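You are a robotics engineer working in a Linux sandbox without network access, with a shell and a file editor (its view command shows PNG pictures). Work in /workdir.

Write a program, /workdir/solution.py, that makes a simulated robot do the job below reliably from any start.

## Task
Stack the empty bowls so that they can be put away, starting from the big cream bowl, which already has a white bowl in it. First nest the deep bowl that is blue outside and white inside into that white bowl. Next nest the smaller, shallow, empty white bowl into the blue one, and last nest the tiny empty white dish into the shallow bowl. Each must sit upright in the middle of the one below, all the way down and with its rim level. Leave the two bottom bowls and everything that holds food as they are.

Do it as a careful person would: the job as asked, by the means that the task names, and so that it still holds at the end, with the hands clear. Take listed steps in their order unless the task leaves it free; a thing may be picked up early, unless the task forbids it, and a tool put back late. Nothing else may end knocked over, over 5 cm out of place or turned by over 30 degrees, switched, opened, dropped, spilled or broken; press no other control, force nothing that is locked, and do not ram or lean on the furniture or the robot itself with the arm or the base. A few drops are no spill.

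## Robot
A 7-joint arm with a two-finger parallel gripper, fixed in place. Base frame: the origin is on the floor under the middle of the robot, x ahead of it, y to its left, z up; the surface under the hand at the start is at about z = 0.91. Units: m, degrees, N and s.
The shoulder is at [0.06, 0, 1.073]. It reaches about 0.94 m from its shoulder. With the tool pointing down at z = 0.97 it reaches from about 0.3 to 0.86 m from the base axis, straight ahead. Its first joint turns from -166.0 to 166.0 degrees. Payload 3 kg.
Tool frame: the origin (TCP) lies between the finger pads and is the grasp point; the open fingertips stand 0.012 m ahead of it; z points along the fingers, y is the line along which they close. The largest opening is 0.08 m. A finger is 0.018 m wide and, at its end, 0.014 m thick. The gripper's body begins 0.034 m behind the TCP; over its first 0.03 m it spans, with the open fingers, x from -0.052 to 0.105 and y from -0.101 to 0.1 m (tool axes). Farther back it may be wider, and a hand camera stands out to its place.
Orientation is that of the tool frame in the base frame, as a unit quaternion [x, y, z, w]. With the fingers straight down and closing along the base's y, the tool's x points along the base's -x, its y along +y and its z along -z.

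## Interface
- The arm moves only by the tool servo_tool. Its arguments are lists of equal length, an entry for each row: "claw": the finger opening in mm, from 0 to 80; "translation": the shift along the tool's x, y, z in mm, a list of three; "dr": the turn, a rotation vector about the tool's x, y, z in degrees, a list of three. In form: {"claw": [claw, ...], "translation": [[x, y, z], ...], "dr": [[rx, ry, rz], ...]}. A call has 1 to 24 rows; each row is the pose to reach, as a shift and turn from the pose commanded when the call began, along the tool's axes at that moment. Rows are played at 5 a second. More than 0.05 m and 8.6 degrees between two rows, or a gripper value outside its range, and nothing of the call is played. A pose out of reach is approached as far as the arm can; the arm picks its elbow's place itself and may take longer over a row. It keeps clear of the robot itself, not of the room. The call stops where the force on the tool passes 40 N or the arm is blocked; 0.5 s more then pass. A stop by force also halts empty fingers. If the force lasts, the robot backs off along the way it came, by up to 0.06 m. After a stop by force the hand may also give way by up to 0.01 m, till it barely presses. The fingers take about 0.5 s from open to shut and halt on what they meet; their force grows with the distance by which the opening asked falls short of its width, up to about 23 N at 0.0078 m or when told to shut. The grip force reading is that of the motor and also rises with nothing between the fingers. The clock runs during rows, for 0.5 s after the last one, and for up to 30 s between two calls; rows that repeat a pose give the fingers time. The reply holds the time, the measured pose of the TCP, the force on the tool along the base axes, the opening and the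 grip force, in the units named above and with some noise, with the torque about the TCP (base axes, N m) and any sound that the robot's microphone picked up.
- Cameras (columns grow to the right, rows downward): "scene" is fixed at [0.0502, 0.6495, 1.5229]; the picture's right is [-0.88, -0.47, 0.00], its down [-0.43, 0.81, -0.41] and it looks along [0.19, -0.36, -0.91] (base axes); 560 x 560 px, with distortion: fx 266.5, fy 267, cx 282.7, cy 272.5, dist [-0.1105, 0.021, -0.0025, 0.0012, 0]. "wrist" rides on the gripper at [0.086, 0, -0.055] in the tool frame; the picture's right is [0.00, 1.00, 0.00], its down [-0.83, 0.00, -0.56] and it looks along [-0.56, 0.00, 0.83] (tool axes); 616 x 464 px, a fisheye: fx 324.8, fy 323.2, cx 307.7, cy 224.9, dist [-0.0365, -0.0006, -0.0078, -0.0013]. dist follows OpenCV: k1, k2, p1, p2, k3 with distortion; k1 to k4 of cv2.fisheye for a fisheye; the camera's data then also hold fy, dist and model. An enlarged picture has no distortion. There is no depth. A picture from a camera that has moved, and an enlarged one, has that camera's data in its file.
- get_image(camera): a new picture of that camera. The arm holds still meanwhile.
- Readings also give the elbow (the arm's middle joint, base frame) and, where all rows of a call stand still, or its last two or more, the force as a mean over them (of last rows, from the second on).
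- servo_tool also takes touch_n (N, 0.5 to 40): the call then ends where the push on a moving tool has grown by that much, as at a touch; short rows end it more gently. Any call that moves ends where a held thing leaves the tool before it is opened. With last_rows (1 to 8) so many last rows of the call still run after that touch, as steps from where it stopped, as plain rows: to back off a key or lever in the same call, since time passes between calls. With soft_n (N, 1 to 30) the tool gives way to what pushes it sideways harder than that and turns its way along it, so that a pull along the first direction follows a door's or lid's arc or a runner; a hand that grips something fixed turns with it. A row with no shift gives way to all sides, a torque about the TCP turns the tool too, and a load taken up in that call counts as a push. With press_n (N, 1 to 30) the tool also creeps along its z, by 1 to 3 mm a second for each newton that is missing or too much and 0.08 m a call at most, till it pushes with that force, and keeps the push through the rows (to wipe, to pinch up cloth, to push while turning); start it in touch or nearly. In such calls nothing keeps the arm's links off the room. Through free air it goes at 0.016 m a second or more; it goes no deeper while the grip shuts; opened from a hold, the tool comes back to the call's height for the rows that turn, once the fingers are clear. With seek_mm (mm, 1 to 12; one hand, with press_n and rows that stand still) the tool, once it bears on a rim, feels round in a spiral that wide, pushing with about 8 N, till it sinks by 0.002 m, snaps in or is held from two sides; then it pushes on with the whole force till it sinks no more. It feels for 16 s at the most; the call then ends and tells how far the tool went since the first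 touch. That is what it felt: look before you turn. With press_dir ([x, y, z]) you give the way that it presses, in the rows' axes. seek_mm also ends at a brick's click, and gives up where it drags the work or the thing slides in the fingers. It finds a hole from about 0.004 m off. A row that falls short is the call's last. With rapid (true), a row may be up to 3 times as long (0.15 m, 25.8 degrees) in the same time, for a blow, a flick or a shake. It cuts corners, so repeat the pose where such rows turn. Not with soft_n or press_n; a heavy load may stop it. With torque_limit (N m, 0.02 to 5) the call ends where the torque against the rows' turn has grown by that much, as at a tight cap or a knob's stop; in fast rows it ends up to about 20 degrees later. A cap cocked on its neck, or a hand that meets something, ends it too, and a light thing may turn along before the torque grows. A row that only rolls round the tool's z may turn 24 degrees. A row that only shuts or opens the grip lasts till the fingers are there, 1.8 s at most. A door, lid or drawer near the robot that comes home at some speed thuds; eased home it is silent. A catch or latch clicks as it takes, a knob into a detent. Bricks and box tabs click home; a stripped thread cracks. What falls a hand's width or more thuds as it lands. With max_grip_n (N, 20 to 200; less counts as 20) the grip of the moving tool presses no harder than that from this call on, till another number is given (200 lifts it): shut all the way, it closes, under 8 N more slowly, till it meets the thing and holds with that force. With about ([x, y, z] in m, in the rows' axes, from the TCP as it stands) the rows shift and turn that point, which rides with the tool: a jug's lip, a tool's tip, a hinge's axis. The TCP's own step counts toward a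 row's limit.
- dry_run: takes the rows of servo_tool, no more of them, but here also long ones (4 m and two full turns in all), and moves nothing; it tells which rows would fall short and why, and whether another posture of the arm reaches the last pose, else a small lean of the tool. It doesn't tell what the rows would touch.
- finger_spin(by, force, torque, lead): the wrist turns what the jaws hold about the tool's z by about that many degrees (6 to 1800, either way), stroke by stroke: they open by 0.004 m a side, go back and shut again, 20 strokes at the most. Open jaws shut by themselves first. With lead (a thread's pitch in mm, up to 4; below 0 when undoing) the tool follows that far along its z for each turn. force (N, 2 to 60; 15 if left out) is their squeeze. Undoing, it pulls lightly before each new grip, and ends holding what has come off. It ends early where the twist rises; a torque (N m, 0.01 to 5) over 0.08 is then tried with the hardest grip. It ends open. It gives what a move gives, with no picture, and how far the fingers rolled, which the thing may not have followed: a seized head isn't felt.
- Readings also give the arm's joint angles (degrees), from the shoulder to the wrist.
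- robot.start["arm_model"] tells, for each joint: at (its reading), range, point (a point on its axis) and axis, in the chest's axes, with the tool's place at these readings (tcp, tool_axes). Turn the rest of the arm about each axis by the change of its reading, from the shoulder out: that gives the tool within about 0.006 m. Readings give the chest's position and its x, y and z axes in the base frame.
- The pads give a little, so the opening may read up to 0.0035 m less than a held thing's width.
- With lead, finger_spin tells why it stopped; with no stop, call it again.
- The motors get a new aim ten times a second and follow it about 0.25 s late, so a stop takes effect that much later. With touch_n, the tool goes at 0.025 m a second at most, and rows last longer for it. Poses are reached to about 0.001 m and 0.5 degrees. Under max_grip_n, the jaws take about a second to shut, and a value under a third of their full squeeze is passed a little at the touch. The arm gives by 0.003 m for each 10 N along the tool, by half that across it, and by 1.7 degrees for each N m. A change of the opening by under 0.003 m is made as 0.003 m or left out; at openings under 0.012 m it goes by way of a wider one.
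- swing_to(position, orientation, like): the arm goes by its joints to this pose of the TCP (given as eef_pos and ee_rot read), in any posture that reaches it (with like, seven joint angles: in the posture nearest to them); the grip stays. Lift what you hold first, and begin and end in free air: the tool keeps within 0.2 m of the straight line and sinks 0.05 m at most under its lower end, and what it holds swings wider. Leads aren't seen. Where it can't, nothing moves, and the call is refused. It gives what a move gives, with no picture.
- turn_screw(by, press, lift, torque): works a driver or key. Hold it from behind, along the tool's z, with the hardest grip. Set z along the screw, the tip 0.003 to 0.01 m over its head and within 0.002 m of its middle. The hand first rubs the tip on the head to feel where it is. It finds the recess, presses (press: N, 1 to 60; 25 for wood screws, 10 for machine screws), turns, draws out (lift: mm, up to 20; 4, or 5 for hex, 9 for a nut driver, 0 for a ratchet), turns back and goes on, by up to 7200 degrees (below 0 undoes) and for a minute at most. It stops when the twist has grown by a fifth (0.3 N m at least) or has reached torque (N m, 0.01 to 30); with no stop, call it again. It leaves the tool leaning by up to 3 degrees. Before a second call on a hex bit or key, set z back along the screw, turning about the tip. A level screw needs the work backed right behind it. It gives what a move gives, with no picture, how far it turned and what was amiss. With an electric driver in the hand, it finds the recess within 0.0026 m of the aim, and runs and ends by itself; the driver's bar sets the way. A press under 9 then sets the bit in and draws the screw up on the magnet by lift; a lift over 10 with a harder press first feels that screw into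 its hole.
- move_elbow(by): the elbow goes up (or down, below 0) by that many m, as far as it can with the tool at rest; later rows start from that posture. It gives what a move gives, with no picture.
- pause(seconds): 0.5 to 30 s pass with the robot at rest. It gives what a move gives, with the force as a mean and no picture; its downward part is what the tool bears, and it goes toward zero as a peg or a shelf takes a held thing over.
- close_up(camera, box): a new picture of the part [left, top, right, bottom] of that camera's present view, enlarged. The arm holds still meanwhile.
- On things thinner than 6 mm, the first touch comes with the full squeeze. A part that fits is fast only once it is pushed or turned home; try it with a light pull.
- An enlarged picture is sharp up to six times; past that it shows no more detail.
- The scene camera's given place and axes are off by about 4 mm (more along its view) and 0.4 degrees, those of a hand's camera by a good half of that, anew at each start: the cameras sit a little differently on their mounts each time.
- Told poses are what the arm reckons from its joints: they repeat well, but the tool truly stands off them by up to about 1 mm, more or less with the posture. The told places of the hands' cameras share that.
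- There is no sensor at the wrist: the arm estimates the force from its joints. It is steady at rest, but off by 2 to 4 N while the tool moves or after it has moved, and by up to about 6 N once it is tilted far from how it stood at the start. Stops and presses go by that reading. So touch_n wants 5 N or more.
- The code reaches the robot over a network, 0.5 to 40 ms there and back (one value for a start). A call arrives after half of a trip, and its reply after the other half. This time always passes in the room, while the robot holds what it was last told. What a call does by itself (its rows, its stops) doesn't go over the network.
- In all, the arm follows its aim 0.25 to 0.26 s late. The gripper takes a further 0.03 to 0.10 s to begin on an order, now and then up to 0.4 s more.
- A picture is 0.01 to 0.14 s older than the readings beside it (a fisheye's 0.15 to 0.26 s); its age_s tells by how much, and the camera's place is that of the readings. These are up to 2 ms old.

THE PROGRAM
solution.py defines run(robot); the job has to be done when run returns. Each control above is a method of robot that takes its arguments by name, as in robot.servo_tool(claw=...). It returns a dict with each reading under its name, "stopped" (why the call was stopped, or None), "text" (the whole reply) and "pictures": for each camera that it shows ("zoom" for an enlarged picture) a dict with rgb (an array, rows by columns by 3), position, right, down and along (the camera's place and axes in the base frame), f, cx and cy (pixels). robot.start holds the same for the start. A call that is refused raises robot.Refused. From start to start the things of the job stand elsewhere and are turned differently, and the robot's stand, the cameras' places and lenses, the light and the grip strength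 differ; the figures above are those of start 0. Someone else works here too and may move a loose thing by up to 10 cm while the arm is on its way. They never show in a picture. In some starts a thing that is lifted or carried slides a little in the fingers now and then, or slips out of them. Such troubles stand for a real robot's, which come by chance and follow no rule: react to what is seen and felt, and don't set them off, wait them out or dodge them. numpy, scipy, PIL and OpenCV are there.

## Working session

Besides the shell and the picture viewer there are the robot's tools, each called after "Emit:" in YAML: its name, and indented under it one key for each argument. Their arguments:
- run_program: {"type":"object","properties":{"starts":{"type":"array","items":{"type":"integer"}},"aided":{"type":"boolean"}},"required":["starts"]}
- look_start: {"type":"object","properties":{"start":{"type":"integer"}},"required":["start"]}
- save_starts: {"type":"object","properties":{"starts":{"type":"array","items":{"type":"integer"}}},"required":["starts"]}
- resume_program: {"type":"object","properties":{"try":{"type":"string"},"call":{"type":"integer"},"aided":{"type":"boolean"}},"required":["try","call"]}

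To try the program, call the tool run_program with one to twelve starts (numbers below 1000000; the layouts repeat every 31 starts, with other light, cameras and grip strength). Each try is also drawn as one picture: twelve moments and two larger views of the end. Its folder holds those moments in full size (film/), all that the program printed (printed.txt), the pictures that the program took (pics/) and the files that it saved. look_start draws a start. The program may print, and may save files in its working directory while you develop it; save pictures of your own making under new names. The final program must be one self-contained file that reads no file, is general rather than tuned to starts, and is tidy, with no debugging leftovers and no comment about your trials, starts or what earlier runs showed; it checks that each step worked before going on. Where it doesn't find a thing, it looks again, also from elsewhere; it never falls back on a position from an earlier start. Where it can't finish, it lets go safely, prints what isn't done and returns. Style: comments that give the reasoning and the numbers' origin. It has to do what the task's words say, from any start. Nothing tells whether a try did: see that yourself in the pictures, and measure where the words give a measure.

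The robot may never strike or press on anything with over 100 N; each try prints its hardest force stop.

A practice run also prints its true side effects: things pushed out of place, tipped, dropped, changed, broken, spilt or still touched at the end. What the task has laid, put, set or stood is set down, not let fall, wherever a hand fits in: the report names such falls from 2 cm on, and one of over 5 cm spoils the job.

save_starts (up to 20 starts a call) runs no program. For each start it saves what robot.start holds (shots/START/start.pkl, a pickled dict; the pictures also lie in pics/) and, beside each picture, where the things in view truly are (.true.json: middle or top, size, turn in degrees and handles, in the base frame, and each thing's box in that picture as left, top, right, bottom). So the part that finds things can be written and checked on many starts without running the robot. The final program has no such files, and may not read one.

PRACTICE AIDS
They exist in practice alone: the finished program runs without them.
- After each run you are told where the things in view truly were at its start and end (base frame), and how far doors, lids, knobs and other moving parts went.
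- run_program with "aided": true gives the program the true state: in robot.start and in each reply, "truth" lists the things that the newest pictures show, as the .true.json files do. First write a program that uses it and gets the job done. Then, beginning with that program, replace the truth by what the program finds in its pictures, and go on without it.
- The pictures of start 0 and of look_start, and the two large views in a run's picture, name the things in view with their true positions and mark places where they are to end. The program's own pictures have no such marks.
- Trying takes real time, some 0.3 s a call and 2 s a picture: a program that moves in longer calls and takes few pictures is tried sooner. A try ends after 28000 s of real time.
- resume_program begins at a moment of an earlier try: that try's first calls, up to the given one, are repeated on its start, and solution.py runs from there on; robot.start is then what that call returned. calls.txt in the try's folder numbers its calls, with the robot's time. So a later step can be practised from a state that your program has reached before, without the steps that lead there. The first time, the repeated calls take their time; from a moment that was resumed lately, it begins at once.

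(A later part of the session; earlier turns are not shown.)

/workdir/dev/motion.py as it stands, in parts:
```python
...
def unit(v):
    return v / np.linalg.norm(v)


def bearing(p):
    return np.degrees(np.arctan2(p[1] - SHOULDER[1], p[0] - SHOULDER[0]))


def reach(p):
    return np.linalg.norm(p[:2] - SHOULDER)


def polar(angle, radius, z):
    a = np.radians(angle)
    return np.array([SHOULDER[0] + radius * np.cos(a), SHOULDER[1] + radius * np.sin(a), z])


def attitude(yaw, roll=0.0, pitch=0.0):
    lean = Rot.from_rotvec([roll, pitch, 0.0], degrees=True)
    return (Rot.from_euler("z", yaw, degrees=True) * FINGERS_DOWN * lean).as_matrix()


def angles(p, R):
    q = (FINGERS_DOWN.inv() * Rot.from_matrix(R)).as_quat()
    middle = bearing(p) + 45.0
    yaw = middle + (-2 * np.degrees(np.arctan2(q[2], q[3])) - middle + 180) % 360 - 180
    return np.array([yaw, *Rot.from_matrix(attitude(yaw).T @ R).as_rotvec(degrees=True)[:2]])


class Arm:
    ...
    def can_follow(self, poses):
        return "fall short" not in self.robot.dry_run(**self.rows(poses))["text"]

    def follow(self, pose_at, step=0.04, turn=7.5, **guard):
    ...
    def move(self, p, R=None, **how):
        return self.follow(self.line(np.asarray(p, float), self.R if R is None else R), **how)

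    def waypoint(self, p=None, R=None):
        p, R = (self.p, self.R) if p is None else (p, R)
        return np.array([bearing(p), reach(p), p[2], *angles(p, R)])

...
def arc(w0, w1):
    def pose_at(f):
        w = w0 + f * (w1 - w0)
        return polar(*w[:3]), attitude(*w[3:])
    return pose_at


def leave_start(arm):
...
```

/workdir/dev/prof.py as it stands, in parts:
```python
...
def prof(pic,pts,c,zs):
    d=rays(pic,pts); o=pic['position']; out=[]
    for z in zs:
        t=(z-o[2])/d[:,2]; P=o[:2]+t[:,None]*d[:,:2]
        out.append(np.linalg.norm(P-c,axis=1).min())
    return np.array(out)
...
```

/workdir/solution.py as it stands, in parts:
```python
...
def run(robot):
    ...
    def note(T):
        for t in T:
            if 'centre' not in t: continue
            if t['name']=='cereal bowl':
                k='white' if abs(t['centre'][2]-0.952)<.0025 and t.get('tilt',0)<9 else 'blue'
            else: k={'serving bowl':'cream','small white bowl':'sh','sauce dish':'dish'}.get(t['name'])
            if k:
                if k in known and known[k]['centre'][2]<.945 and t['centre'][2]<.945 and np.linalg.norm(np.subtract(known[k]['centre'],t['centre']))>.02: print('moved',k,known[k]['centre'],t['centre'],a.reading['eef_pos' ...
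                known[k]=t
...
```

```bash
cd /workdir && sed -i '/print("over the mast")/d' dev/motion.py && cat > dev/vision.py <<'E'
from collections import namedtuple
from scipy.optimize import least_squares
from scipy.ndimage import gaussian_filter1d

COUNTER = 0.91
Bowl = namedtuple("Bowl", "name radius height nested mix")
GREY = (0.3, 0.35, 0.35)
CREAM = Bowl("cream bowl", 0.1235, 0.100, 0.100, (2.0, 0.0, -2.0))
WHITE = Bowl("white bowl", 0.0744, 0.067, 0.075, GREY)
BLUE = Bowl("blue bowl", 0.0730, 0.068, 0.101, (1.3, 0.2, -0.5))
SHALLOW = Bowl("shallow bowl", 0.0605, 0.0395, 0.0805, GREY)
DISH = Bowl("tiny dish", 0.0397, 0.0235, 0.0705, GREY)
Rim = namedtuple("Rim", "centre axis")


def level(spot, height):
    return Rim(np.array([spot[0], spot[1], COUNTER + height]), UP)


def apart(a, b):
    return np.linalg.norm((a - b)[..., :2], axis=-1)


def tilt(axis):
    return np.degrees(np.arccos(min(axis[2], 1.0)))


def tipping(axis):
    return Rot.from_quat([-axis[1], axis[0], 0, 1 + axis[2]]).as_matrix()


def spokes(axis, n):
    a = np.linspace(0, 2 * np.pi, n, endpoint=False)
    return np.column_stack([np.cos(a), np.sin(a), 0 * a]) @ tipping(axis).T


def square(half, step):
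    ticks = step * np.arange(-round(half / step), round(half / step) + 1)
    x, y = np.meshgrid(ticks, ticks)
    return np.stack([x, y, 0 * x], -1)


class View:
    def __init__(self, picture, mount, p, R, width, load=None):
        self.lens, self.mount = picture, mount
        self.told = np.array(picture["position"], float), Rot.from_matrix(np.column_stack([picture[k] for k in ("right", "down", "along")])).as_matrix()
        self.colour = np.log(cv2.GaussianBlur(picture["rgb"].astype(np.float32), (0, 0), 0.7) + 12)
        self.clear = np.zeros(self.colour.shape[:2], np.uint8)
        self.clear[3:-3, 3:-3] = 1

        def outline(points):
            return self.project(p + np.array(points) @ R.T)[0].astype(np.int32)
        body = [[0.024, y, -0.034] for y in np.linspace(-0.2, 0.2, 41)] + [[-0.1, y, -0.034] for y in (0.3, 0, -0.3)]
        cv2.fillPoly(self.clear, [outline(body)], 0)
        solids = [[[x * half, side * (width / 2000 + y), z] for x in (-1, 1) for half, thick, z in ((0.011, 0.016, 0.014), (0.014, 0.031, -0.04)) for y in (-0.003, thick)] for side in (-1, 1)]
        for solid in solids + ([] if load is None else [load]):
            cv2.fillConvexPoly(self.clear, cv2.convexHull(outline(solid)), 0)
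        px = self.colour[self.clear > 0][::7]
        self.white = np.median(px[px[:, 1] >= np.median(px[:, 1])], axis=0)

    def grain(self, point):
        return max(np.linalg.norm(point - self.told[0]) / self.lens["f"], 0.0007)

    def pose(self):
        origin, axes = self.told
        return origin + axes @ self.mount[:3], axes @ Rot.from_rotvec(self.mount[3:]).as_matrix()

    def project(self, points):
        origin, axes = self.pose()
        x, y, z = np.moveaxis(((points - origin) @ axes).astype(np.float32), -1, 0)
        r = np.hypot(x, y) + 1e-9
        off_axis = np.arctan2(r, z)
        s = off_axis * np.polyval([*self.lens["dist"][::-1], 1], np.minimum(off_axis, 1.3) ** 2) / r
        pixels = np.stack([self.lens["f"] * x * s + self.lens["cx"], self.lens["fy"] * y * s + self.lens["cy"]], -1)
        return pixels.astype(np.float32), off_axis < 1.02

    def sample(self, points):
        pixels, ahead = self.project(points)
        return cv2.remap(self.colour, pixels, None, cv2.INTER_LINEAR), ahead & (cv2.remap(self.clear, pixels, None, cv2.INTER_NEAREST) > 0)


def falls(view, bowl, rim, offsets):
    points = rim.centre + spokes(rim.axis, 120)[:, None] * (bowl.radius + offsets)[:, None]
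    colour, seen = view.sample(points)
    fall = -4 * gaussian_filter1d(gaussian_filter1d(colour @ bowl.mix, 0.8, axis=0, mode="wrap"), 2, axis=1, order=1)
    seen = seen.all(1)
    return points[seen], fall[seen]


def edge_rays(view, bowl, rim, window):
    grain = view.grain(rim.centre)
    window = max(window, 2 * grain)
    offsets = np.arange(-2 * grain - window, 2 * grain + window, grain / 4)
    points, fall = falls(view, bowl, rim, offsets)
    peak = (fall >= np.roll(fall, 1, 1)) & (fall > np.roll(fall, -1, 1)) & (np.abs(offsets) <= window)
    merit = peak * fall * np.exp(-0.5 * (offsets / window) ** 2)
    good = np.flatnonzero(merit.max(1) > 0.012)
    origin, axes = view.pose()
    return (points[good, merit[good].argmax(1)] - origin) @ axes


def misses(view, rays, bowl, rim):
    origin, axes = view.pose()
    rays = rays @ axes.T
    hits = origin + rays * ((rim.centre - origin) @ rim.axis / (rays @ rim.axis))[:, None] - rim.centre
    r = np.linalg.norm(hits, axis=1)
    slant = np.einsum("ij,ij->i", rays, hits) / r / (rays @ rim.axis)
    return (r - bowl.radius) / np.hypot(1, slant) / view.grain(rim.centre)


def support(views, bowl, rim):
    scores, px = [], np.arange(-5, 5.1, 0.25)
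    for view in views:
        fall = falls(view, bowl, rim, px * view.grain(rim.centre))[1].clip(0)
        on, off = fall[:, np.abs(px) <= 0.75].max(1), fall[:, np.abs(px) >= 2].max(1)
        scores += list(on ** 2 / (on ** 2 + off ** 2 + 0.015 ** 2))
    return np.sum(scores) / max(len(scores), 45 * len(views))


STANDING, LOOSE = (0.002, 0.003), (0.02, 0.3)


def fit_rim(views, bowl, guess, doubt=STANDING, calibrate=False):
    sigma = np.array([0.02, 0.02, doubt[0], doubt[1], doubt[1]] + calibrate * ([0.0025] * 3 + [0.0045] * 3))
    x = np.zeros(len(sigma))

    def model(x):
        if calibrate:
            views[0].mount[:] = x[5:]
        return Rim(guess.centre + x[:3], Rot.from_rotvec([x[3], x[4], 0]).apply(guess.axis))

    def residuals(x):
        rim = model(x)
        miss = np.concatenate([misses(view, rays, bowl, rim) for view, rays in zip(views, edges)])
        return np.r_[np.sign(miss) * np.sqrt(np.log1p((miss / 0.7) ** 2)) / 3, x / sigma]
    for window in (0.008, 0.005, 0.0025, 0.0)[not calibrate:]:
        edges = [edge_rays(view, bowl, model(x), window) for view in views]
        if sum(map(len, edges)) < 25:
            break
        x = least_squares(residuals, x, x_scale=np.minimum(sigma, 0.003), xtol=1e-3, ftol=1e-4).x
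    return model(x), support(views, bowl, model(x))


def looks_empty(views, bowl, rim):
    inside = rim.centre + spokes(rim.axis, 24)[:, None] * np.linspace(0.2, 0.8, 7)[:, None] * bowl.radius
    colour = np.concatenate([c[seen] - view.white for view in views for c, seen in [view.sample(inside)]])
    tint = np.hypot(colour[:, 0] - colour[:, 1], colour[:, 2] - colour[:, 1])
    return np.sum((tint < 0.22) & (colour[:, 1] > -0.9)) > 0.8 * len(colour)


def ring_peaks(views, bowl, plane, half):
    step = 0.0017 if bowl is DISH else 0.0025
    grid = plane.centre + square(half + bowl.radius, step) @ tipping(plane.axis).T
    x, y, _ = np.moveaxis(square(bowl.radius + 4 * step, step), -1, 0)
    ring = np.exp(-0.5 * ((np.hypot(x, y) - bowl.radius) / step) ** 2)
    ring /= ring.sum()
    waves = [(n, wave) for n in (1, 2, 3) for wave in (np.cos, np.sin)]
    edges, seen_by = 0, 0
    for view in views:
        colour, seen = view.sample(grid)
        seen = cv2.erode(seen.astype(np.float32), np.ones((5, 5)))
        image = cv2.GaussianBlur(colour @ np.float32(bowl.mix), (0, 0), 0.7)
        gx, gy = (cv2.Sobel(image, -1, *d, scale=1 / 8) for d in ((1, 0), (0, 1)))
        size, slope = np.hypot(gx, gy), np.arctan2(gy, gx)
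        edges = edges + seen * size / (size + 0.006) * np.array([wave(n * slope) for n, wave in waves])
        seen_by = seen_by + seen

    def around(image, kernel):
        return cv2.filter2D(image, -1, kernel.astype(np.float32), borderType=cv2.BORDER_CONSTANT)
    votes = sum(around(e, ring * wave(n * np.arctan2(-y, -x))) for e, (n, wave) in zip(edges, waves))
    votes /= 3 * (around(seen_by, ring) + 0.3 * len(views))
    peaks = (votes == cv2.dilate(votes, np.ones((9, 9)))) & (votes > 0.15)
    return [(Rim(spot, plane.axis), vote) for spot, vote in zip(grid[peaks], votes[peaks])]


def sightings(views, bowl, planes, half, doubt=STANDING, wanted=lambda rim: True):
    peaks = sorted((peak for plane in planes for peak in ring_peaks(views, bowl, plane, half)), key=lambda peak: -peak[1])
    likely = (rim for rim, _ in peaks if wanted(rim) and looks_empty(views, bowl, rim))
    fits = [fit_rim(views, bowl, rim, doubt) for rim, _ in zip(likely, range(6))]
    return sorted((fit for fit in fits if wanted(fit[0])), key=lambda fit: -fit[1])


def raised_points(views, centre):
    first, others = views[0], views[1:]
    origin = first.pose()[0]
    floor = level(centre + 0.2 * (centre - origin), 0).centre + square(0.4, 0.0025)
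    heights = np.arange(COUNTER, COUNTER + 0.2, 0.005)
    total = np.ones(3, np.float32)

    def patches(view, points):
        colour, seen = view.sample(points)
        mean = cv2.blur(colour, (7, 7))
        return colour, mean, (cv2.blur(colour ** 2, (7, 7)) - mean ** 2) @ total + 0.03 ** 2, cv2.erode(seen.astype(np.uint8), np.ones((7, 7)))

    def at(z):
        return origin + (floor - origin) * (origin[2] - z) / (origin[2] - COUNTER)

    def likeness(view, z):
        b, mean_b, var_b, seen_b = patches(view, at(z))
        return (cv2.blur(a * b, (7, 7)) - mean_a * mean_b) @ total / np.sqrt(var_a * var_b) * seen_a * seen_b
    a, mean_a, var_a, seen_a = patches(first, floor)
    match = np.array([np.min([likeness(view, z) for view in others], axis=0) for z in heights])
    z = heights[match.argmax(0)]
    rival = np.where(np.abs(heights[:, None, None] - z) > 0.02, match, 0).max(0)
    sure = (match.max(0) > 0.6) & (match.max(0) > rival + 0.15)
    agree = np.abs(cv2.medianBlur(np.float32(z * sure), 5) - z) < 0.008
    return at(z[..., None])[sure & agree & (z > COUNTER + 0.02)]
E
cat > dev/job.py <<'E'


CAMERA = np.array([0.086, 0.0, -0.055])
TIPS = 0.012
CLEAR_Z = COUNTER + 0.30
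Grip = namedtuple("Grip", "offset roll depth enter hold leave widths")
GRIPS = {BLUE: Grip(0.0735, 18, 0.020, 30, 0, 16, (1.5, 10)),
         SHALLOW: Grip(0.0, 0, 0.0185, 55, 80, 55, (65, 78.5)),
         DISH: Grip(0.0, 0, 0.0095, 22, 80, 22, (29, 48))}
BELOW = {BLUE: WHITE, SHALLOW: BLUE, DISH: SHALLOW}
HAND_BOXES = np.array([[[-0.052, -0.101, -0.3], [0.035, 0.101, -0.034]],
                       [[0.035, -0.04, -0.3], [0.105, 0.04, -0.034]]])
SWEEPS = [(85, 0.55, 1.32, 10), (100, 0.45, 1.24, 15), (92, 0.62, 1.24, 0)]


class GiveUp(Exception):
    pass


def grasp_pose(bowl, rim, yaw):
    grip, T = GRIPS[bowl], tipping(rim.axis)
    R = T @ attitude(yaw, grip.roll)
    return rim.centre + T @ attitude(yaw)[:, 1] * grip.offset + R[:, 2] * (grip.depth - TIPS), R


def crowding(points, p, R):
    local = ((points - p) @ R)[:, None]
    gap = np.linalg.norm(local - np.clip(local, HAND_BOXES[:, 0], HAND_BOXES[:, 1]), axis=-1).min(1)
    return np.exp(-gap / 0.012).sum()


def shell(bowl, rim):
    depths = np.linspace(0, 1, 6)[:, None, None]
    radii = (bowl.radius + 0.005) * np.sqrt(1 - 0.7 * depths ** 2)
    return (rim.centre + spokes(rim.axis, 60) * radii - rim.axis * (depths * (bowl.height + 0.008) - 0.004)).reshape(-1, 3)


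class Job:
    def __init__(self, robot):
        self.robot, self.arm = robot, Arm(robot)
        self.mount = np.zeros(6)
        self.overview, self.clutter = [], {}
        self.stack = {}
        self.load = None
        self.last_seen = {}

    def snap(self, masked=True):
        picture = self.robot.get_image(camera="wrist")["pictures"]["wrist"]
        load = shell(*self.load[:2]) if self.load and masked else None
        return View(picture, self.mount, self.arm.p, self.arm.R, self.arm.width, load)

    def rise(self):
        arm = self.arm
        if arm.p[2] < CLEAR_Z - 0.02:
            p = arm.p
            arm.move(polar(bearing(p), min(reach(p), 0.74), max(p[2], COUNTER + 0.17)))
            arm.move(polar(bearing(p), min(reach(p), 0.60), CLEAR_Z), attitude(angles(p, arm.R)[0]))

    def look_from(self, p, R):
        self.rise()
        self.arm.claw = 80.0
        self.arm.follow(arc(self.arm.waypoint(), self.arm.waypoint(p, R)))
        return self.snap()

    def sweep(self, first, radius, z, pitch):
        self.overview = [self.look_from(polar(b, radius, z), attitude(b, 0, pitch)) for b in first - 30.0 * np.arange(5)]

    def fan(self, spot):
        b, r = bearing(spot), np.clip(reach(spot) - 0.1, 0.35, 0.48)
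        R = attitude(b, 0, np.clip(30 - np.degrees(np.arctan2(reach(spot) - r, 0.34)), -5, 10))
        left, middle, right = (self.look_from(polar(b, r + out, COUNTER + 0.38) + side * attitude(b)[:, 1] - R @ CAMERA, R)
                               for out, side in ((0.02, 0.07), (-0.04, 0.0), (0.02, -0.07)))
        return [middle, left, right]

    def ring(self, spot):
        turns = [-60, 60, 180]
        if angles(self.arm.p, self.arm.R)[0] - bearing(self.arm.p) > 60:
            turns.reverse()
        poses = [attitude(bearing(spot) + turn) for turn in turns]
        return [self.look_from(np.array([*spot[:2], CLEAR_Z]) + 0.04 * R[:, 0], R) for R in poses]

    def in_stack(self, spot):
        return bool(self.stack) and apart(spot, self.stack[WHITE].centre) < CREAM.radius

    def leads(self, bowl, views):
        found = []
        for view in views:
            origin, axes = view.pose()
            middle = level(origin + 0.4 * axes[:, 2], bowl.nested if bowl is WHITE else bowl.height)
            for rim, score in sightings([view], bowl, [middle], 0.4, (0.004, 0.01), lambda rim: not self.in_stack(rim.centre)):
                if bowl is WHITE:
                    score = min(score, 0.15 + fit_rim([view], CREAM, level(rim.centre, CREAM.height), (0.004, 0.01))[1])
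                if score > 0.45 and reach(rim.centre) < 0.86:
                    found.append((rim.centre, score - 0.4))
        return sorted((spot for spot, _ in found), key=lambda spot: -sum(w for other, w in found if apart(spot, other) < 0.02))

    def search(self, bowl, inspect):
        spots = [self.last_seen[bowl]] if bowl in self.last_seen else []
        for sweep in ([None] if self.overview else []) + SWEEPS:
            if sweep:
                self.sweep(*sweep)
            tried = []
            for _ in range(3):
                spots = spots or [s for s in self.leads(bowl, self.overview) if all(apart(s, t) > 0.04 for t in tried)][:1]
                if not spots:
                    break
                tried.append(spots.pop())
                rim = inspect(bowl, tried[-1])
                if rim:
                    return rim
        raise GiveUp(f"the {bowl.name} is nowhere to be seen standing open side up")

    def inspect_base(self, bowl, spot):
        views = self.fan(spot)
        for rim, score in sightings(views, WHITE, [level(spot, WHITE.nested)], 0.12, (0.004, 0.01))[:2]:
            if score > 0.45 and fit_rim(views, CREAM, level(rim.centre, CREAM.height), (0.004, 0.01))[1] > 0.3:
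                around = self.ring(rim.centre)
                self.arm.move([*self.arm.p[:2], COUNTER + 0.19])
                rim, score = fit_rim(around + [self.snap()], WHITE, level(rim.centre, WHITE.nested), (0.0003, 0.002), calibrate=True)
                if score > 0.6:
                    points = raised_points(views, rim.centre)
                    self.clutter[WHITE] = points[apart(points, rim.centre) > CREAM.radius + 0.02]
                    return rim
                self.mount[:] = 0
        self.overview += views[-1:]

    def inspect(self, bowl, spot):
        nested = self.in_stack(spot)
        views = self.ring(self.stack[WHITE].centre) if nested else self.fan(spot)

        def wanted(rim):
            return not self.in_stack(rim.centre) or rim.centre[2] > COUNTER + bowl.nested - 0.012
        upright = [level(spot, bowl.height), level(spot, bowl.nested)]
        askew = [Rim(level(spot, bowl.nested if nested else bowl.height).centre + dz * UP, unit(UP + np.tan(np.radians(angle)) * side))
                 for angle, n in ((0, 1), (18, 6), (36, 12)) for side in spokes(UP, n) for dz in np.arange(-0.012, 0.05, 0.012)]
        for planes in (upright, askew):
            for rim, score in sightings(views, bowl, planes, 0.12, LOOSE, wanted)[:1]:
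                if score > 0.58 and min(support([view], bowl, rim) for view in views) > 0.35:
                    if self.in_stack(rim.centre):
                        self.clutter[bowl] = self.clutter[WHITE]
                        if not nested:
                            return self.inspect(bowl, rim.centre)
                        return rim
                    points = raised_points(views, rim.centre)
                    self.clutter[bowl] = np.r_[points[apart(points, rim.centre) > bowl.radius + 0.015], shell(CREAM, level(self.stack[WHITE].centre, CREAM.height)).repeat(4, 0)]
                    if tilt(rim.axis) < 8 and abs(rim.centre[2] - COUNTER - bowl.height) < 0.005:
                        rim = fit_rim(views, bowl, level(rim.centre, bowl.height))[0]
                    return rim
        self.overview += views[-1:]

    def seated(self, bowl, rim):
        return (apart(rim.centre, self.stack[BELOW[bowl]].centre) < 0.004 and tilt(rim.axis) < (3.0 if bowl is BLUE else 5.0)
                and rim.centre[2] < COUNTER + bowl.nested + 0.004)

    def choose_yaw(self, bowl, rim, points, liked):
        yaws = bearing(rim.centre) + np.arange(-110, 201, 10.0)
        costs = [crowding(points, *grasp_pose(bowl, rim, yaw)) + ((yaw - bearing(rim.centre) - liked) / 25) ** 2 for yaw in yaws]
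        here = self.arm.waypoint()
        for yaw in yaws[np.argsort(costs)]:
            p, R = grasp_pose(bowl, rim, yaw)
            above = np.array([*p[:2], self.carry_z(bowl)])
            way = arc(here, self.arm.waypoint(above, R))
            if self.arm.can_follow([way(f) for f in np.arange(1, 7) / 6] + [(p, R)]):
                return yaw
        raise GiveUp(f"the hand can't reach the place for the {bowl.name}")

    def carry_z(self, bowl):
        return COUNTER + BLUE.nested + 0.025 + bowl.height - GRIPS[bowl].depth + TIPS

    def holding(self, bowl):
        low, high = GRIPS[bowl].widths
        return low < self.arm.width < high

    def pick(self, bowl, rim):
        arm, grip = self.arm, GRIPS[bowl]
        self.last_seen[bowl] = rim.centre
        yaw = self.choose_yaw(bowl, rim, self.clutter[bowl], 30 if bowl is BLUE else 0)
        p, R = grasp_pose(bowl, rim, yaw)
        arm.claw = grip.enter
        arm.follow(arc(arm.waypoint(), arm.waypoint(polar(bearing(p), min(reach(p), 0.6), CLEAR_Z), R)))
        for back in (0.11, grip.depth + 0.025):
            arm.move(p - R[:, 2] * back, R)
            seen, score = fit_rim([self.snap()], bowl, rim)
            if score < 0.35 or np.linalg.norm(seen.centre - rim.centre) > 0.005:
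                return None
            rim = Rim(np.array([*seen.centre[:2], rim.centre[2]]), rim.axis)
            p, R = grasp_pose(bowl, rim, yaw)
        arm.move(p - R[:, 2] * back, R)
        if not self.press_to(p, R, 0.003):
            arm.move(p - R[:, 2] * back, R)
            return None
        arm.grip(grip.hold)
        if not self.holding(bowl):
            self.let_go(bowl)
            return None
        self.load = bowl, Rim(R.T @ (rim.centre - p), R.T @ rim.axis), rim
        return yaw - bearing(rim.centre)

    def press_to(self, p, R, slack):
        for _ in range(2):
            self.arm.move(p, R, step=0.005, touch_n=5)
            if np.linalg.norm(self.arm.p - p) < slack:
                return True
        return False

    def let_go(self, bowl):
        arm = self.arm
        arm.grip(GRIPS[bowl].leave)
        self.load = None
        arm.move(arm.p - 0.05 * arm.R[:, 2], step=0.012)

    def carry(self, bowl, p, R, step):
        arrived = self.arm.move(p, R, step=step)
        if not self.holding(bowl) or "left the tool" in (self.arm.reading["stopped"] or ""):
            self.last_seen[bowl] = self.arm.p + self.arm.R @ self.load[1].centre
            self.load = None
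            self.arm.claw = self.arm.width
            return False
        if not arrived:
            raise GiveUp(f"the way of the {bowl.name} is blocked")
        return True

    def hand_pose(self, centre, yaw):
        bowl, held, _ = self.load
        R = attitude(yaw, GRIPS[bowl].roll)
        R = tipping(R @ held.axis).T @ R
        return centre - R @ held.centre, R

    def check_hold(self, view):
        bowl, held, origin = self.load
        p, R = self.arm.p, self.arm.R
        expected = Rim(p + R @ held.centre, R @ held.axis)
        seen, score = fit_rim([view], bowl, expected, (0.008, 0.15))
        slid = np.linalg.norm(seen.centre - expected.centre) > 0.003 or seen.axis @ expected.axis < np.cos(np.radians(2.5))
        if score > 0.35 and slid:
            self.load = bowl, Rim(R.T @ (seen.centre - p), R.T @ seen.axis), origin
        return score > 0.35 and slid

    def check_stack(self, view, bowl):
        top = WHITE if bowl is BLUE else BLUE
        known = self.stack[top]
        seen, score = fit_rim([view], top, known)
        if score > 0.45 and apart(seen.centre, known.centre) < 0.004:
            return np.zeros(3)
        for seen, score in sightings([view], top, [known], 0.12)[:1]:
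            if score > 0.55:
                return (seen.centre - known.centre) * [1, 1, 0]

    def place(self, bowl, turn):
        arm = self.arm

        def seat():
            return level(self.stack[BELOW[bowl]].centre, bowl.nested)
        z = self.carry_z(bowl)
        if not (self.carry(bowl, arm.p + 0.025 * UP, arm.R, 0.012) and self.carry(bowl, [*arm.p[:2], max(z, arm.p[2])], arm.R, 0.025)):
            return
        yaw = self.choose_yaw(bowl, seat(), self.clutter[WHITE], np.clip(turn, 0, 90))
        asides = [(0.1, 0), (0, 0.1), (0, -0.1), (-0.1, 0)]
        aside = np.zeros(3)
        for _ in range(10):
            p, R = self.hand_pose(seat().centre, yaw)
            if not self.carry(bowl, np.array([*p[:2], z]) + aside, R, 0.03):
                return
            shift = self.check_stack(self.snap(), bowl)
            if shift is None:
                if not asides:
                    break
                aside = attitude(yaw) @ [*asides.pop(0), -0.07]
            elif shift.any() or aside.any():
                self.stack = {b: Rim(rim.centre + shift, rim.axis) for b, rim in self.stack.items()}
                aside = np.zeros(3)
            else:
                if bowl is BLUE:
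                    self.check_hold(self.snap(masked=False))
                self.last_seen[bowl] = seat().centre
                return self.set_down(bowl, seat().centre, yaw)
        raise GiveUp("the stack is no longer to be seen where it stood")

    def set_down(self, bowl, centre, yaw):
        arm = self.arm
        p, R = self.hand_pose(centre, yaw)
        if not self.carry(bowl, p + 0.025 * UP, R, 0.015):
            return
        self.press_to(p - 0.005 * UP, R, 0.009)
        if bowl is not BLUE:
            arm.move(arm.p + 0.0015 * UP, R)
        self.let_go(bowl)

    def nest(self, bowl):
        for _ in range(7):
            rim = self.search(bowl, self.inspect)
            if self.seated(bowl, rim):
                self.stack[bowl] = rim
                return
            turn = self.pick(bowl, rim)
            if turn is not None:
                self.place(bowl, turn)
        raise GiveUp(f"the {bowl.name} would not sit level in the middle")

    def put_back(self):
        if self.load:
            bowl, _, origin = self.load
            yaw = bearing(origin.centre) + angles(self.arm.p, self.arm.R)[0] - bearing(self.arm.p)
            p, R = self.hand_pose(origin.centre, yaw)
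            self.arm.move([*p[:2], self.carry_z(bowl)], R)
            self.set_down(bowl, origin.centre, yaw)


def run(robot):
    job = Job(robot)
    left = [BLUE, SHALLOW, DISH]
    try:
        if not leave_start(job.arm):
            raise GiveUp("the arm found no way to the counter")
        job.stack[WHITE] = job.search(WHITE, job.inspect_base)
        while left:
            job.nest(left[0])
            left.pop(0)
        print("Done: all three bowls are nested.")
    except (GiveUp, robot.Refused) as why:
        job.put_back()
        print(f"Not done: {', '.join(bowl.name for bowl in left)} not nested, because {why}.")
    job.rise()
E
cat > dev/hook.py <<'E'


# ---- development hook ----
import pickle, time, traceback
_run = run
def run(robot):
    log=[]; known={}; out=open('notes.txt','w'); state={'r':robot.start,'tag':'start'}
    NAME={'white bowl':'white','blue bowl':'blue','shallow bowl':'sh','tiny dish':'dish','cream bowl':'cream'}
    FULL={'cream':.1,'white':.068,'blue':.068,'sh':.041,'dish':.025}
    def say(*a): print(f"{state['r']['t']:6.1f}",*a,file=out); out.flush()
    def note(T):
        for t in T or []:
            if 'centre' not in t: continue
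            if t['name']=='cereal bowl':
                k='white' if abs(t['centre'][2]-0.952)<.0025 and t.get('tilt',0)<9 else 'blue'
            else: k={'serving bowl':'cream','small white bowl':'sh','sauce dish':'dish'}.get(t['name'])
            if k:
                if k in known and (k in('cream',) or known[k]['centre'][2]<.946 and t['centre'][2]<.946) and np.linalg.norm(np.subtract(known[k]['centre'],t['centre']))>.01: say('MOVED',k,known[k]['centre'],t['centre'],t.get('tilt'),'tcp',state['r']['eef_pos'])
                known[k]=t
    class P:
        start=robot.start; Refused=robot.Refused
        def __getattr__(s,n):
            def f(**kw):
                r=getattr(robot,n)(**kw); note(r.get('truth'))
                if 'eef_pos' in r: state['r']=r
                if r.get('stopped'): say('stop',r['eef_pos'],r['wrist_force'],'w',r['grip_width'],r['stopped'][-45:])
                if n=='servo_tool' and 'out of reach' in r['text']: say('SHORT',r['eef_pos'])
                if n=='get_image':
                    pic=r['pictures']['wrist']
                    log.append(dict(tag=state['tag'],cam='wrist',pic={k:v for k,v in pic.items() if k!='rgb'},jpg=cv2.imencode('.png',pic['rgb'])[1],truth=r.get('truth'),known=dict(known),state={k:v for k,v in state['r'].items() if k not in('pictures','truth')},mount=state['job'].mount.copy(),load=state['job'].load and (state['job'].load[0].name,*map(tuple,state['job'].load[1:3]))))
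                return r
            return f
    def err(bowl,rim):
        k=NAME[bowl.name]; s=f'{np.round(rim.centre,4).tolist()} tilt {tilt(rim.axis):.1f}'
        if k in known: s+=f" err {((rim.centre-known[k]['centre']-rim.axis*(bowl.height-FULL[k]/2))*1000).round(1).tolist()} true tilt {known[k].get('tilt')}"
        return s
    def fmt(x):
        if isinstance(x,Bowl): return NAME[x.name]
        if isinstance(x,Rim): return f'Rim({np.round(x.centre,3).tolist()},{tilt(x.axis):.1f})'
        if isinstance(x,np.ndarray): return str(x.round(3).tolist()) if x.size<7 else '..'
        if isinstance(x,float): return f'{x:.2f}'
        if isinstance(x,View) or callable(x): return ''
        if isinstance(x,(list,tuple)): return '['+','.join(fmt(y) for y in x[:4])+']'
        return str(x)
    def wrap(n):
        g=getattr(Job,n)
        def f(s,*a,**kw):
            state['job']=s; old=state['tag']; state['tag']=n+('_'+fmt(a[0]) if a and isinstance(a[0],Bowl) else '')
            try: r=g(s,*a,**kw)
            finally: state['tag']=old
            x=''
            if n.startswith('inspect') and r: x=err(a[0],r)
            if n=='inspect_base': x+=f' mount {(s.mount[:3]*1000).round(1)} {np.degrees(s.mount[3:]).round(2)}'
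            if n in('pick','let_go','press_to'): x=f'w {s.arm.width:.1f} tcp {s.arm.p.tolist()}'
            if n in('check_hold','check_stack') and s.load: b,h=s.load[:2]; x='held '+err(b,Rim(s.arm.p+s.arm.R@h.centre,s.arm.R@h.axis))+f' w {s.arm.width:.1f}'
            say(f'#{len(log)}',n,*[fmt(y) for y in a],'->',fmt(r),x)
            return r
        setattr(Job,n,f)
    for n in HOOKED: wrap(n)
    global sightings, fit_rim
    _s,_f=sightings,fit_rim; depth=[0]
    def sightings(views,bowl,planes,*a,**kw):
        depth[0]+=1; r=_s(views,bowl,planes,*a,**kw); depth[0]-=1
        if not state['tag'].startswith('leads'): say('   sight',fmt(bowl),len(views),len(planes),fmt(r[:2]))
        return r
    def fit_rim(views,bowl,*a,**kw):
        r=_f(views,bowl,*a,**kw)
        if not depth[0] and not state['tag'].startswith('leads'): say('   fit',fmt(bowl),len(views),err(bowl,r[0]),fmt(r[1]))
        return r
    t0=time.time()
    try: _run(P())
    finally:
        pickle.dump(log,open('log.pkl','wb')); say('END',len(log),'pictures',round(time.time()-t0),'s real'); out.close()
HOOKED='sweep leads inspect_base inspect choose_yaw pick press_to let_go check_hold check_stack place seated'.split()
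E
cat > build.sh <<'E'
#!/bin/sh
cd /workdir; cat dev/motion.py dev/vision.py dev/job.py > solution.py
[ "$1" = clean ] || cat dev/hook.py >> solution.py
python -c "import ast;ast.parse(open('/workdir/solution.py').read())"
E
chmod +x build.sh; ./build.sh
```

```text
(no output)
```

Emit:
run_program:
  starts: [0,8]
  aided: true

```text
start 0: the program ran to its end; ended at 253 s after 140 calls; force stops 0; side effects: none; picture: runs/013_start0/film.png
truly, at the start (base frame, m): cereal bowl middle [0.022, 0.466, 0.944], turned -45.0 degrees; rice bowl top [0.346, 0.347, 0.926], turned -45.0 degrees; small white bowl middle [0.135, 0.675, 0.931], turned -45.0 degrees; rice bowl top [0.022, 0.466, 0.918], turned -45.0 degrees; sauce dish middle [0.476, 0.586, 0.923], turned -132.0 degrees; white bowl top [0.135, 0.675, 0.916], turned -45.0 degrees; serving bowl middle [0.346, 0.347, 0.96], turned -45.0 degrees; cereal bowl middle [0.346, 0.347, 0.952], turned -45.0 degrees; goji berry dish middle [0.399, 0.647, 0.928], turned -45.0 degrees; lid middle [0.557, 0.292, 1.093], turned -45.0 degrees; lid middle [-0.01, 0.81, 1.163], turned -42.0 degrees; star anise middle [0.224, 0.759, 0.923], turned -26.0 degrees; star anise middle [0.209, 0.768, 0.93], turned -11.0 degrees; star anise middle [0.202, 0.759, 0.921], turned -45.0 degrees; spice bowl middle [0.214, 0.78, 0.93], turned -45.0 degrees; teaspoon middle [0.112, 0.768, 0.95], turned 7.0 degrees
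truly, at the end (base frame, m): cereal bowl middle [0.348, 0.345, 0.977], turned -90.0 degrees; rice bowl top [0.346, 0.347, 0.926], turned -45.0 degrees; small white bowl middle [0.348, 0.345, 0.972], turned -78.0 degrees; rice bowl top [0.348, 0.345, 0.951], turned -90.0 degrees; sauce dish middle [0.349, 0.345, 0.97], turned -136.0 degrees; white bowl top [0.348, 0.346, 0.957], turned -78.0 degrees; serving bowl middle [0.346, 0.347, 0.96], turned -45.0 degrees; cereal bowl middle [0.346, 0.347, 0.952], turned -45.0 degrees; lid middle [0.557, 0.292, 1.093], turned -45.0 degrees; soy sauce bottle middle [0.557, 0.292, 1.004], turned -45.0 degrees; goji berry dish middle [0.399, 0.647, 0.928], turned -45.0 degrees; dial middle [0.65, 0.34, 0.958], turned to 0.0 degrees (shut 0.0, open 355.0); kitchen timer middle [0.65, 0.34, 0.927], turned -35.0 degrees
truly, parts that move: dial turns from 0 (shut) to 355 (open) degrees: 0 at the start, 0 to 0 on the way, 0 at the end; kitchen scale tare button slides from 0 (shut) to 2 (open) mm: -0 at the start, -0 to -0 on the way, -0 at the end; front right burner knob turns from 0 (shut) to 270 (open) degrees: 180 at the start, 180 to 180 on the way, 180 at the end
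Done: all three bowls are nested.

start 8: the program ran to its end; ended at 129 s after 106 calls; force stops 0; side effects: none; picture: runs/013_start8/film.png
truly, at the start (base frame, m): cereal bowl middle [0.374, 0.467, 0.944], turned -177.0 degrees; rice bowl top [0.49, 0.05, 0.926], turned -90.0 degrees; small white bowl middle [0.573, 0.432, 0.931], turned -90.0 degrees; rice bowl top [0.374, 0.467, 0.918], turned -177.0 degrees; sauce dish middle [0.62, 0.296, 0.923], turned -68.0 degrees; white bowl top [0.573, 0.432, 0.916], turned -90.0 degrees; peeled chestnut middle [0.396, 0.604, 0.963], turned 156.0 degrees; spring onion piece middle [0.103, 0.637, 0.954], turned -23.0 degrees; peeled chestnut middle [0.403, 0.627, 0.973], turned 91.0 degrees; peeled chestnut middle [0.416, 0.589, 0.952], turned 172.0 degrees; peeled chestnut middle [0.374, 0.614, 0.944], turned 96.0 degrees; spring onion piece middle [0.092, 0.648, 0.955], turned -17.0 degrees; peeled chestnut middle [0.433, 0.609, 0.966], turned -95.0 degrees; lid middle [0.566, 0.63, 1.163], turned -87.0 degrees; peeled chestnut middle [0.399, 0.655, 0.973], turned 37.0 degrees; peeled chestnut middle [0.383, 0.652, 0.959], turned 155.0 degrees
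truly, at the end (base frame, m): cereal bowl middle [0.493, 0.05, 0.977], turned 127.0 degrees; rice bowl top [0.49, 0.05, 0.926], turned -90.0 degrees; small white bowl middle [0.573, 0.432, 0.931], turned -90.0 degrees; rice bowl top [0.493, 0.05, 0.951], turned 127.0 degrees; sauce dish middle [0.62, 0.296, 0.923], turned -68.0 degrees; white bowl top [0.573, 0.432, 0.916], turned -90.0 degrees; lid middle [0.566, 0.63, 1.163], turned -87.0 degrees; star anise middle [0.691, 0.445, 0.93], turned -57.0 degrees; star anise middle [0.695, 0.428, 0.923], turned -71.0 degrees; star anise middle [0.68, 0.444, 0.921], turned -90.0 degrees; spice bowl middle [0.703, 0.45, 0.93], turned -90.0 degrees; teaspoon middle [0.623, 0.514, 0.95], turned -38.0 degrees; rock sugar lump middle [0.69, 0.472, 0.924], turned -88.0 degrees; green cup middle [0.584, 0.542, 0.935], turned 172.0 degrees; oil bottle middle [0.566, 0.63, 1.039], turned -87.0 degrees; cinnamon stick middle [0.723, 0.445, 0.924], turned -109.0 degrees
truly, parts that move: dial turns from 0 (shut) to 355 (open) degrees: 0 at the start, 0 to 0 on the way, 0 at the end; kitchen scale tare button slides from 0 (shut) to 2 (open) mm: -0 at the start, -0 to -0 on the way, -0 at the end
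Not done: shallow bowl, tiny dish not nested, because the hand can't reach the place for the shallow bowl.
```

```bash
cd /workdir && cut -c1-200 runs/013_start0/notes.txt; echo; tail -22 runs/013_start8/notes.txt | cut -c1-200
```

```text
  19.7 #5 sweep 85 0.55 1.32 10 -> None 
  19.7 #5 leads white [,,,] -> [[0.349, 0.344, 0.99],[0.345, 0.343, 0.994],[0.344, 0.343, 0.993]] 
  32.1    sight white 3 1 [[Rim([0.344, 0.343, 0.993],0.8),0.79],[Rim([0.29, 0.342, 0.983],0.0),0.12]]
  32.1    fit cream 3 [0.3414, 0.3415, 1.0163] tilt 0.3 err [-4.4, -5.3, 6.3] true tilt 0 0.57
  50.8    fit white 4 [0.3475, 0.3469, 0.9851] tilt 0.1 err [1.5, -0.1, 0.1] true tilt 0 0.79
  50.8 #12 inspect_base white [0.349, 0.344, 0.99] -> Rim([0.348, 0.347, 0.985],0.1) [0.3475, 0.3469, 0.9851] tilt 0.1 err [1.5, -0.1, 0.1] true tilt 0 mount [-0.6  2.   9.3] [0.05 0.04 0.05]
  50.8 #12 leads blue [,,,] -> [[0.022, 0.466, 0.979],[0.026, 0.464, 0.979]] 
  65.5    sight blue 3 2 [[Rim([0.022, 0.466, 0.977],1.0),0.78],[Rim([0.143, 0.672, 0.966],6.4),0.26]]
  65.5    fit blue 3 [0.0217, 0.4658, 0.9776] tilt 0.0 err [-0.3, -0.2, -0.4] true tilt 0 0.78
  65.5 #15 inspect blue [0.022, 0.466, 0.979] -> Rim([0.022, 0.466, 0.978],0.0) [0.0217, 0.4658, 0.9776] tilt 0.0 err [-0.3, -0.2, -0.4] true tilt 0
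  65.5 #15 seated blue Rim([0.022, 0.466, 0.978],0.0) -> False 
  65.5 #15 choose_yaw blue Rim([0.022, 0.466, 0.978],0.0) .. 30 -> 194.70 
  73.5    fit blue 1 [0.0217, 0.4648, 0.978] tilt 0.1 err [-0.2, -1.1, 0.0] true tilt 0 0.77
  75.0    fit blue 1 [0.0218, 0.4649, 0.9774] tilt 0.1 err [-0.2, -1.0, -0.6] true tilt 0 0.76
  79.9 #17 press_to [0.04, 0.396, 0.97] .. 0.00 -> True w 29.8 tcp [0.0401, 0.3962, 0.9704]
  80.8 #17 pick blue Rim([0.022, 0.466, 0.978],0.0) -> 100.00 w 3.2 tcp [0.0401, 0.3965, 0.9709]
  84.8 #17 choose_yaw blue Rim([0.348, 0.347, 1.011],0.0) .. 90.00 -> 150.35 
  88.8    fit white 1 [0.3466, 0.3466, 0.9839] tilt 0.1 err [0.6, -0.4, -1.1] true tilt 0 0.82
  88.8 #18 check_stack  blue -> [0.0, 0.0, 0.0] held [0.3477, 0.3485, 1.1039] tilt 0.2 err [0.7, 1.4, 0.9] true tilt 0 w 3.2
  88.8    fit blue 1 [0.346, 0.3468, 1.1027] tilt 0.4 err [-0.9, -0.1, -0.3] true tilt 0 0.63
  88.8 #19 check_hold  -> False held [0.3477, 0.3485, 1.1039] tilt 0.2 err [0.7, 1.4, 0.9] true tilt 0 w 3.2
  93.7 stop [0.3127, 0.2855, 1.0039] [-1.7, 1.0, -0.7] w 0.0032  the row's line, as far along as the tool got
  93.7 #19 press_to [0.312, 0.285, 0.998] .. 0.01 -> True w 3.2 tcp [0.3127, 0.2855, 1.0039]
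  96.9 #19 let_go blue -> None w 16.3 tcp [0.3048, 0.272, 1.0513]
  96.9 #19 place blue 100.00 -> None 
 117.1    sight blue 3 2 [[Rim([0.349, 0.346, 1.011],0.7),0.85],[Rim([0.324, 0.392, 1.01],3.0),0.15]]
 117.1 #22 inspect blue [0.348, 0.347, 1.011] -> Rim([0.349, 0.346, 1.011],0.7) [0.3485, 0.3465, 1.0106] tilt 0.7 err [0.9, 0.3, -0.4] true tilt 0
 117.1 #22 seated blue Rim([0.349, 0.346, 1.011],0.7) -> True 
 117.1 #22 leads sh [,,,] -> [[0.135, 0.672, 0.955],[0.14, 0.67, 0.953],[0.319, -0.194, 0.95]] 
 126.1    sight sh 3 2 [[Rim([0.136, 0.675, 0.949],2.8),0.78],[Rim([0.136, 0.674, 0.958],17.4),0.51]]
 126.1    fit sh 3 [0.136, 0.6743, 0.9508] tilt 0.1 err [1.0, -0.7, 0.8] true tilt 0 0.72
 126.1 #25 inspect sh [0.135, 0.672, 0.955] -> Rim([0.136, 0.674, 0.951],0.1) [0.136, 0.6743, 0.9508] tilt 0.1 err [1.0, -0.7, 0.8] true tilt 0
 126.1 #25 seated sh Rim([0.136, 0.674, 0.951],0.1) -> False 
 126.1 #25 choose_yaw sh Rim([0.136, 0.674, 0.951],0.1) .. 0 -> 113.57 
 131.6    fit sh 1 [0.1352, 0.6759, 0.9489] tilt 0.1 err [0.2, 0.9, -1.1] true tilt 0 0.86
 133.2    fit sh 1 [0.1341, 0.676, 0.9491] tilt 0.1 err [-0.9, 1.1, -0.9] true tilt 0 0.81
 138.1 #27 press_to [0.134, 0.676, 0.944] .. 0.00 -> True w 54.7 tcp [0.1337, 0.6763, 0.9442]
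 143.6 #27 pick sh Rim([0.136, 0.674, 0.951],0.1) -> 29.82 w 73.3 tcp [0.1338, 0.6763, 0.9442]
 147.6 #27 choose_yaw sh Rim([0.349, 0.346, 0.99],0.0) .. 29.82 -> 80.22 
 152.5    fit blue 1 [0.3476, 0.3473, 1.0102] tilt 0.7 err [-0.0, 1.2, -0.8] true tilt 0 0.88
 152.5 #28 check_stack  sh -> [0.0, 0.0, 0.0] held [0.3476, 0.346, 1.0739] tilt 0.3 err [0.6, 1.1, 1.9] true tilt 0 w 73.3
 157.2 stop [0.3487, 0.347, 0.9855] [-1.0, 0.5, 0.7] w 0.0736  the row's line, as far along as the tool got
 157.2 #28 press_to [0.349, 0.346, 0.979] .. 0.01 -> True w 73.6 tcp [0.3487, 0.347, 0.9855]
 161.8 #28 let_go sh -> None w 55.0 tcp [0.3487, 0.3458, 1.0371]
 161.8 #28 place sh 29.82 -> None 
 182.4    sight sh 3 2 [[Rim([0.349, 0.346, 0.99],1.1),0.81],[Rim([0.33, 0.35, 0.996],2.0),0.29]]
 182.4 #31 inspect sh [0.349, 0.346, 0.99] -> Rim([0.349, 0.346, 0.99],1.1) [0.3493, 0.3457, 0.9902] tilt 1.1 err [1.5, 0.4, -0.8] true tilt 1
 182.4 #31 seated sh Rim([0.349, 0.346, 0.99],1.1) -> True 
 182.4 #31 leads dish [,,,] -> [[0.475, 0.583, 0.937],[0.477, 0.579, 0.937],[0.338, -0.199, 0.934]] 
 195.4    sight dish 3 2 [[Rim([0.477, 0.586, 0.932],6.8),0.62],[Rim([0.381, 0.505, 0.997],11.2),0.19]]
 195.4    fit dish 3 [0.4764, 0.5853, 0.9335] tilt 0.0 err [0.4, -0.7, -0.5] true tilt 0 0.53
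 195.4 #34 inspect dish [0.475, 0.583, 0.937] -> Rim([0.476, 0.585, 0.933],0.0) [0.4764, 0.5853, 0.9335] tilt 0.0 err [0.4, -0.7, -0.5] true tilt 0
 195.4 #34 seated dish Rim([0.476, 0.585, 0.933],0.0) -> False 
 195.4 #34 choose_yaw dish Rim([0.476, 0.585, 0.933],0.0) .. 0 -> 114.57 
 202.5    fit dish 1 [0.4759, 0.5873, 0.9327] tilt 0.1 err [-0.1, 1.3, -1.3] true tilt 0 0.87
 204.0    fit dish 1 [0.476, 0.5868, 0.9325] tilt 0.1 err [0.0, 0.8, -1.5] true tilt 0 0.81
 208.3 #36 press_to [0.476, 0.587, 0.936] .. 0.00 -> True w 21.8 tcp [0.4764, 0.5868, 0.9362]
 213.8 #36 pick dish Rim([0.476, 0.585, 0.933],0.0) -> 59.91 w 36.2 tcp [0.4763, 0.5868, 0.9363]
 217.9 #36 choose_yaw dish Rim([0.349, 0.346, 0.98],0.0) .. 59.91 -> 110.08 
 221.7    fit blue 1 [0.3486, 0.3469, 1.0097] tilt 0.7 err [0.9, 1.8, -1.2] true tilt 0 0.99
 221.7 #37 check_stack  dish -> [0.0, 0.0, 0.0] held [0.3493, 0.3465, 1.0605] tilt 0.0 err [0.3, -0.5, 0.5] true tilt 0 w 36.5
 226.2 stop [0.3492, 0.3453, 0.9837] [-0.1, 0.0, -1.2] w 0.0368  the row's line, as far along as the tool got
 226.2 #37 press_to [0.349, 0.346, 0.978] .. 0.01 -> True w 36.8 tcp [0.3492, 0.3453, 0.9837]
 230.5 #37 let_go dish -> None w 22.4 tcp [0.349, 0.3453, 1.0356]
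 230.5 #37 place dish 59.91 -> None 
 252.8    sight dish 3 2 [[Rim([0.35, 0.346, 0.981],0.7),0.82],[Rim([0.322, 0.349, 0.979],6.9),0.25]]
 252.8 #40 inspect dish [0.349, 0.346, 0.98] -> Rim([0.35, 0.346, 0.981],0.7) [0.3498, 0.3458, 0.9806] tilt 0.7 err [1.0, 0.8, -0.4] true tilt 0
 252.8 #40 seated dish Rim([0.35, 0.346, 0.981],0.7) -> True 
 252.8 END 40 pictures 217 s real

  68.3    fit blue 1 [0.3743, 0.4679, 0.9775] tilt 0.1 err [0.2, 0.9, -0.5] true tilt 0 0.73
  69.9    fit blue 1 [0.3745, 0.4682, 0.9773] tilt 0.1 err [0.5, 1.2, -0.7] true tilt 0 0.75
  74.7 #17 press_to [0.306, 0.448, 0.969] .. 0.00 -> True w 30.4 tcp [0.3058, 0.4489, 0.9692]
  76.4 #17 pick blue Rim([0.374, 0.468, 0.977],0.0) -> 50.02 w 9.1 tcp [0.3058, 0.4487, 0.9693]
  81.1 #17 choose_yaw blue Rim([0.491, 0.05, 1.011],0.0) .. 50.02 -> 46.61 
  85.9    fit white 1 [0.4911, 0.0503, 0.9836] tilt 0.0 err [1.1, 0.3, -1.4] true tilt 0 0.79
  85.9 #18 check_stack  blue -> [0.0, 0.0, 0.0] held [0.4898, 0.0496, 1.1026] tilt 0.1 err [-2.2, 0.6, -3.4] true tilt 1 w 9.1
  85.9    fit blue 1 [0.489, 0.0529, 1.1045] tilt 2.3 err [-3.9, 2.9, -1.5] true tilt 1 0.23
  85.9 #19 check_hold  -> False held [0.4898, 0.0496, 1.1026] tilt 0.1 err [-2.2, 0.6, -3.4] true tilt 1 w 9.1
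  91.0 stop [0.4393, 0.0989, 1.0015] [-0.2, -0.6, -0.4] w 0.0091  the row's line, as far along as the tool got
  91.0 #19 press_to [0.439, 0.099, 0.998] .. 0.01 -> True w 9.1 tcp [0.4393, 0.0989, 1.0015]
  94.2 #19 let_go blue -> None w 16.1 tcp [0.4275, 0.1094, 1.0488]
  94.2 #19 place blue 50.02 -> None 
 115.6    sight blue 3 2 [[Rim([0.494, 0.05, 1.011],0.2),0.89],[Rim([0.463, 0.092, 1.01],0.4),0.16]]
 115.6 #22 inspect blue [0.491, 0.05, 1.011] -> Rim([0.494, 0.05, 1.011],0.2) [0.494, 0.0502, 1.0109] tilt 0.2 err [1.1, 0.2, -0.1] true tilt 0
 115.6 #22 seated blue Rim([0.494, 0.05, 1.011],0.2) -> True 
 115.6 #22 leads sh [,,,] -> [[0.568, 0.433, 0.952],[0.57, 0.431, 0.954],[0.572, 0.428, 0.954]] 
 127.4    sight sh 3 2 [[Rim([0.574, 0.431, 0.948],2.7),0.83],[Rim([0.572, 0.429, 0.958],9.9),0.45]]
 127.4    fit sh 3 [0.5734, 0.4314, 0.9501] tilt 0.1 err [0.4, -0.6, 0.1] true tilt 0 0.76
 127.4 #25 inspect sh [0.568, 0.433, 0.952] -> Rim([0.573, 0.431, 0.95],0.1) [0.5734, 0.4314, 0.9501] tilt 0.1 err [0.4, -0.6, 0.1] true tilt 0
 127.4 #25 seated sh Rim([0.573, 0.431, 0.95],0.1) -> False 
 127.4 END 25 pictures 123 s real
```

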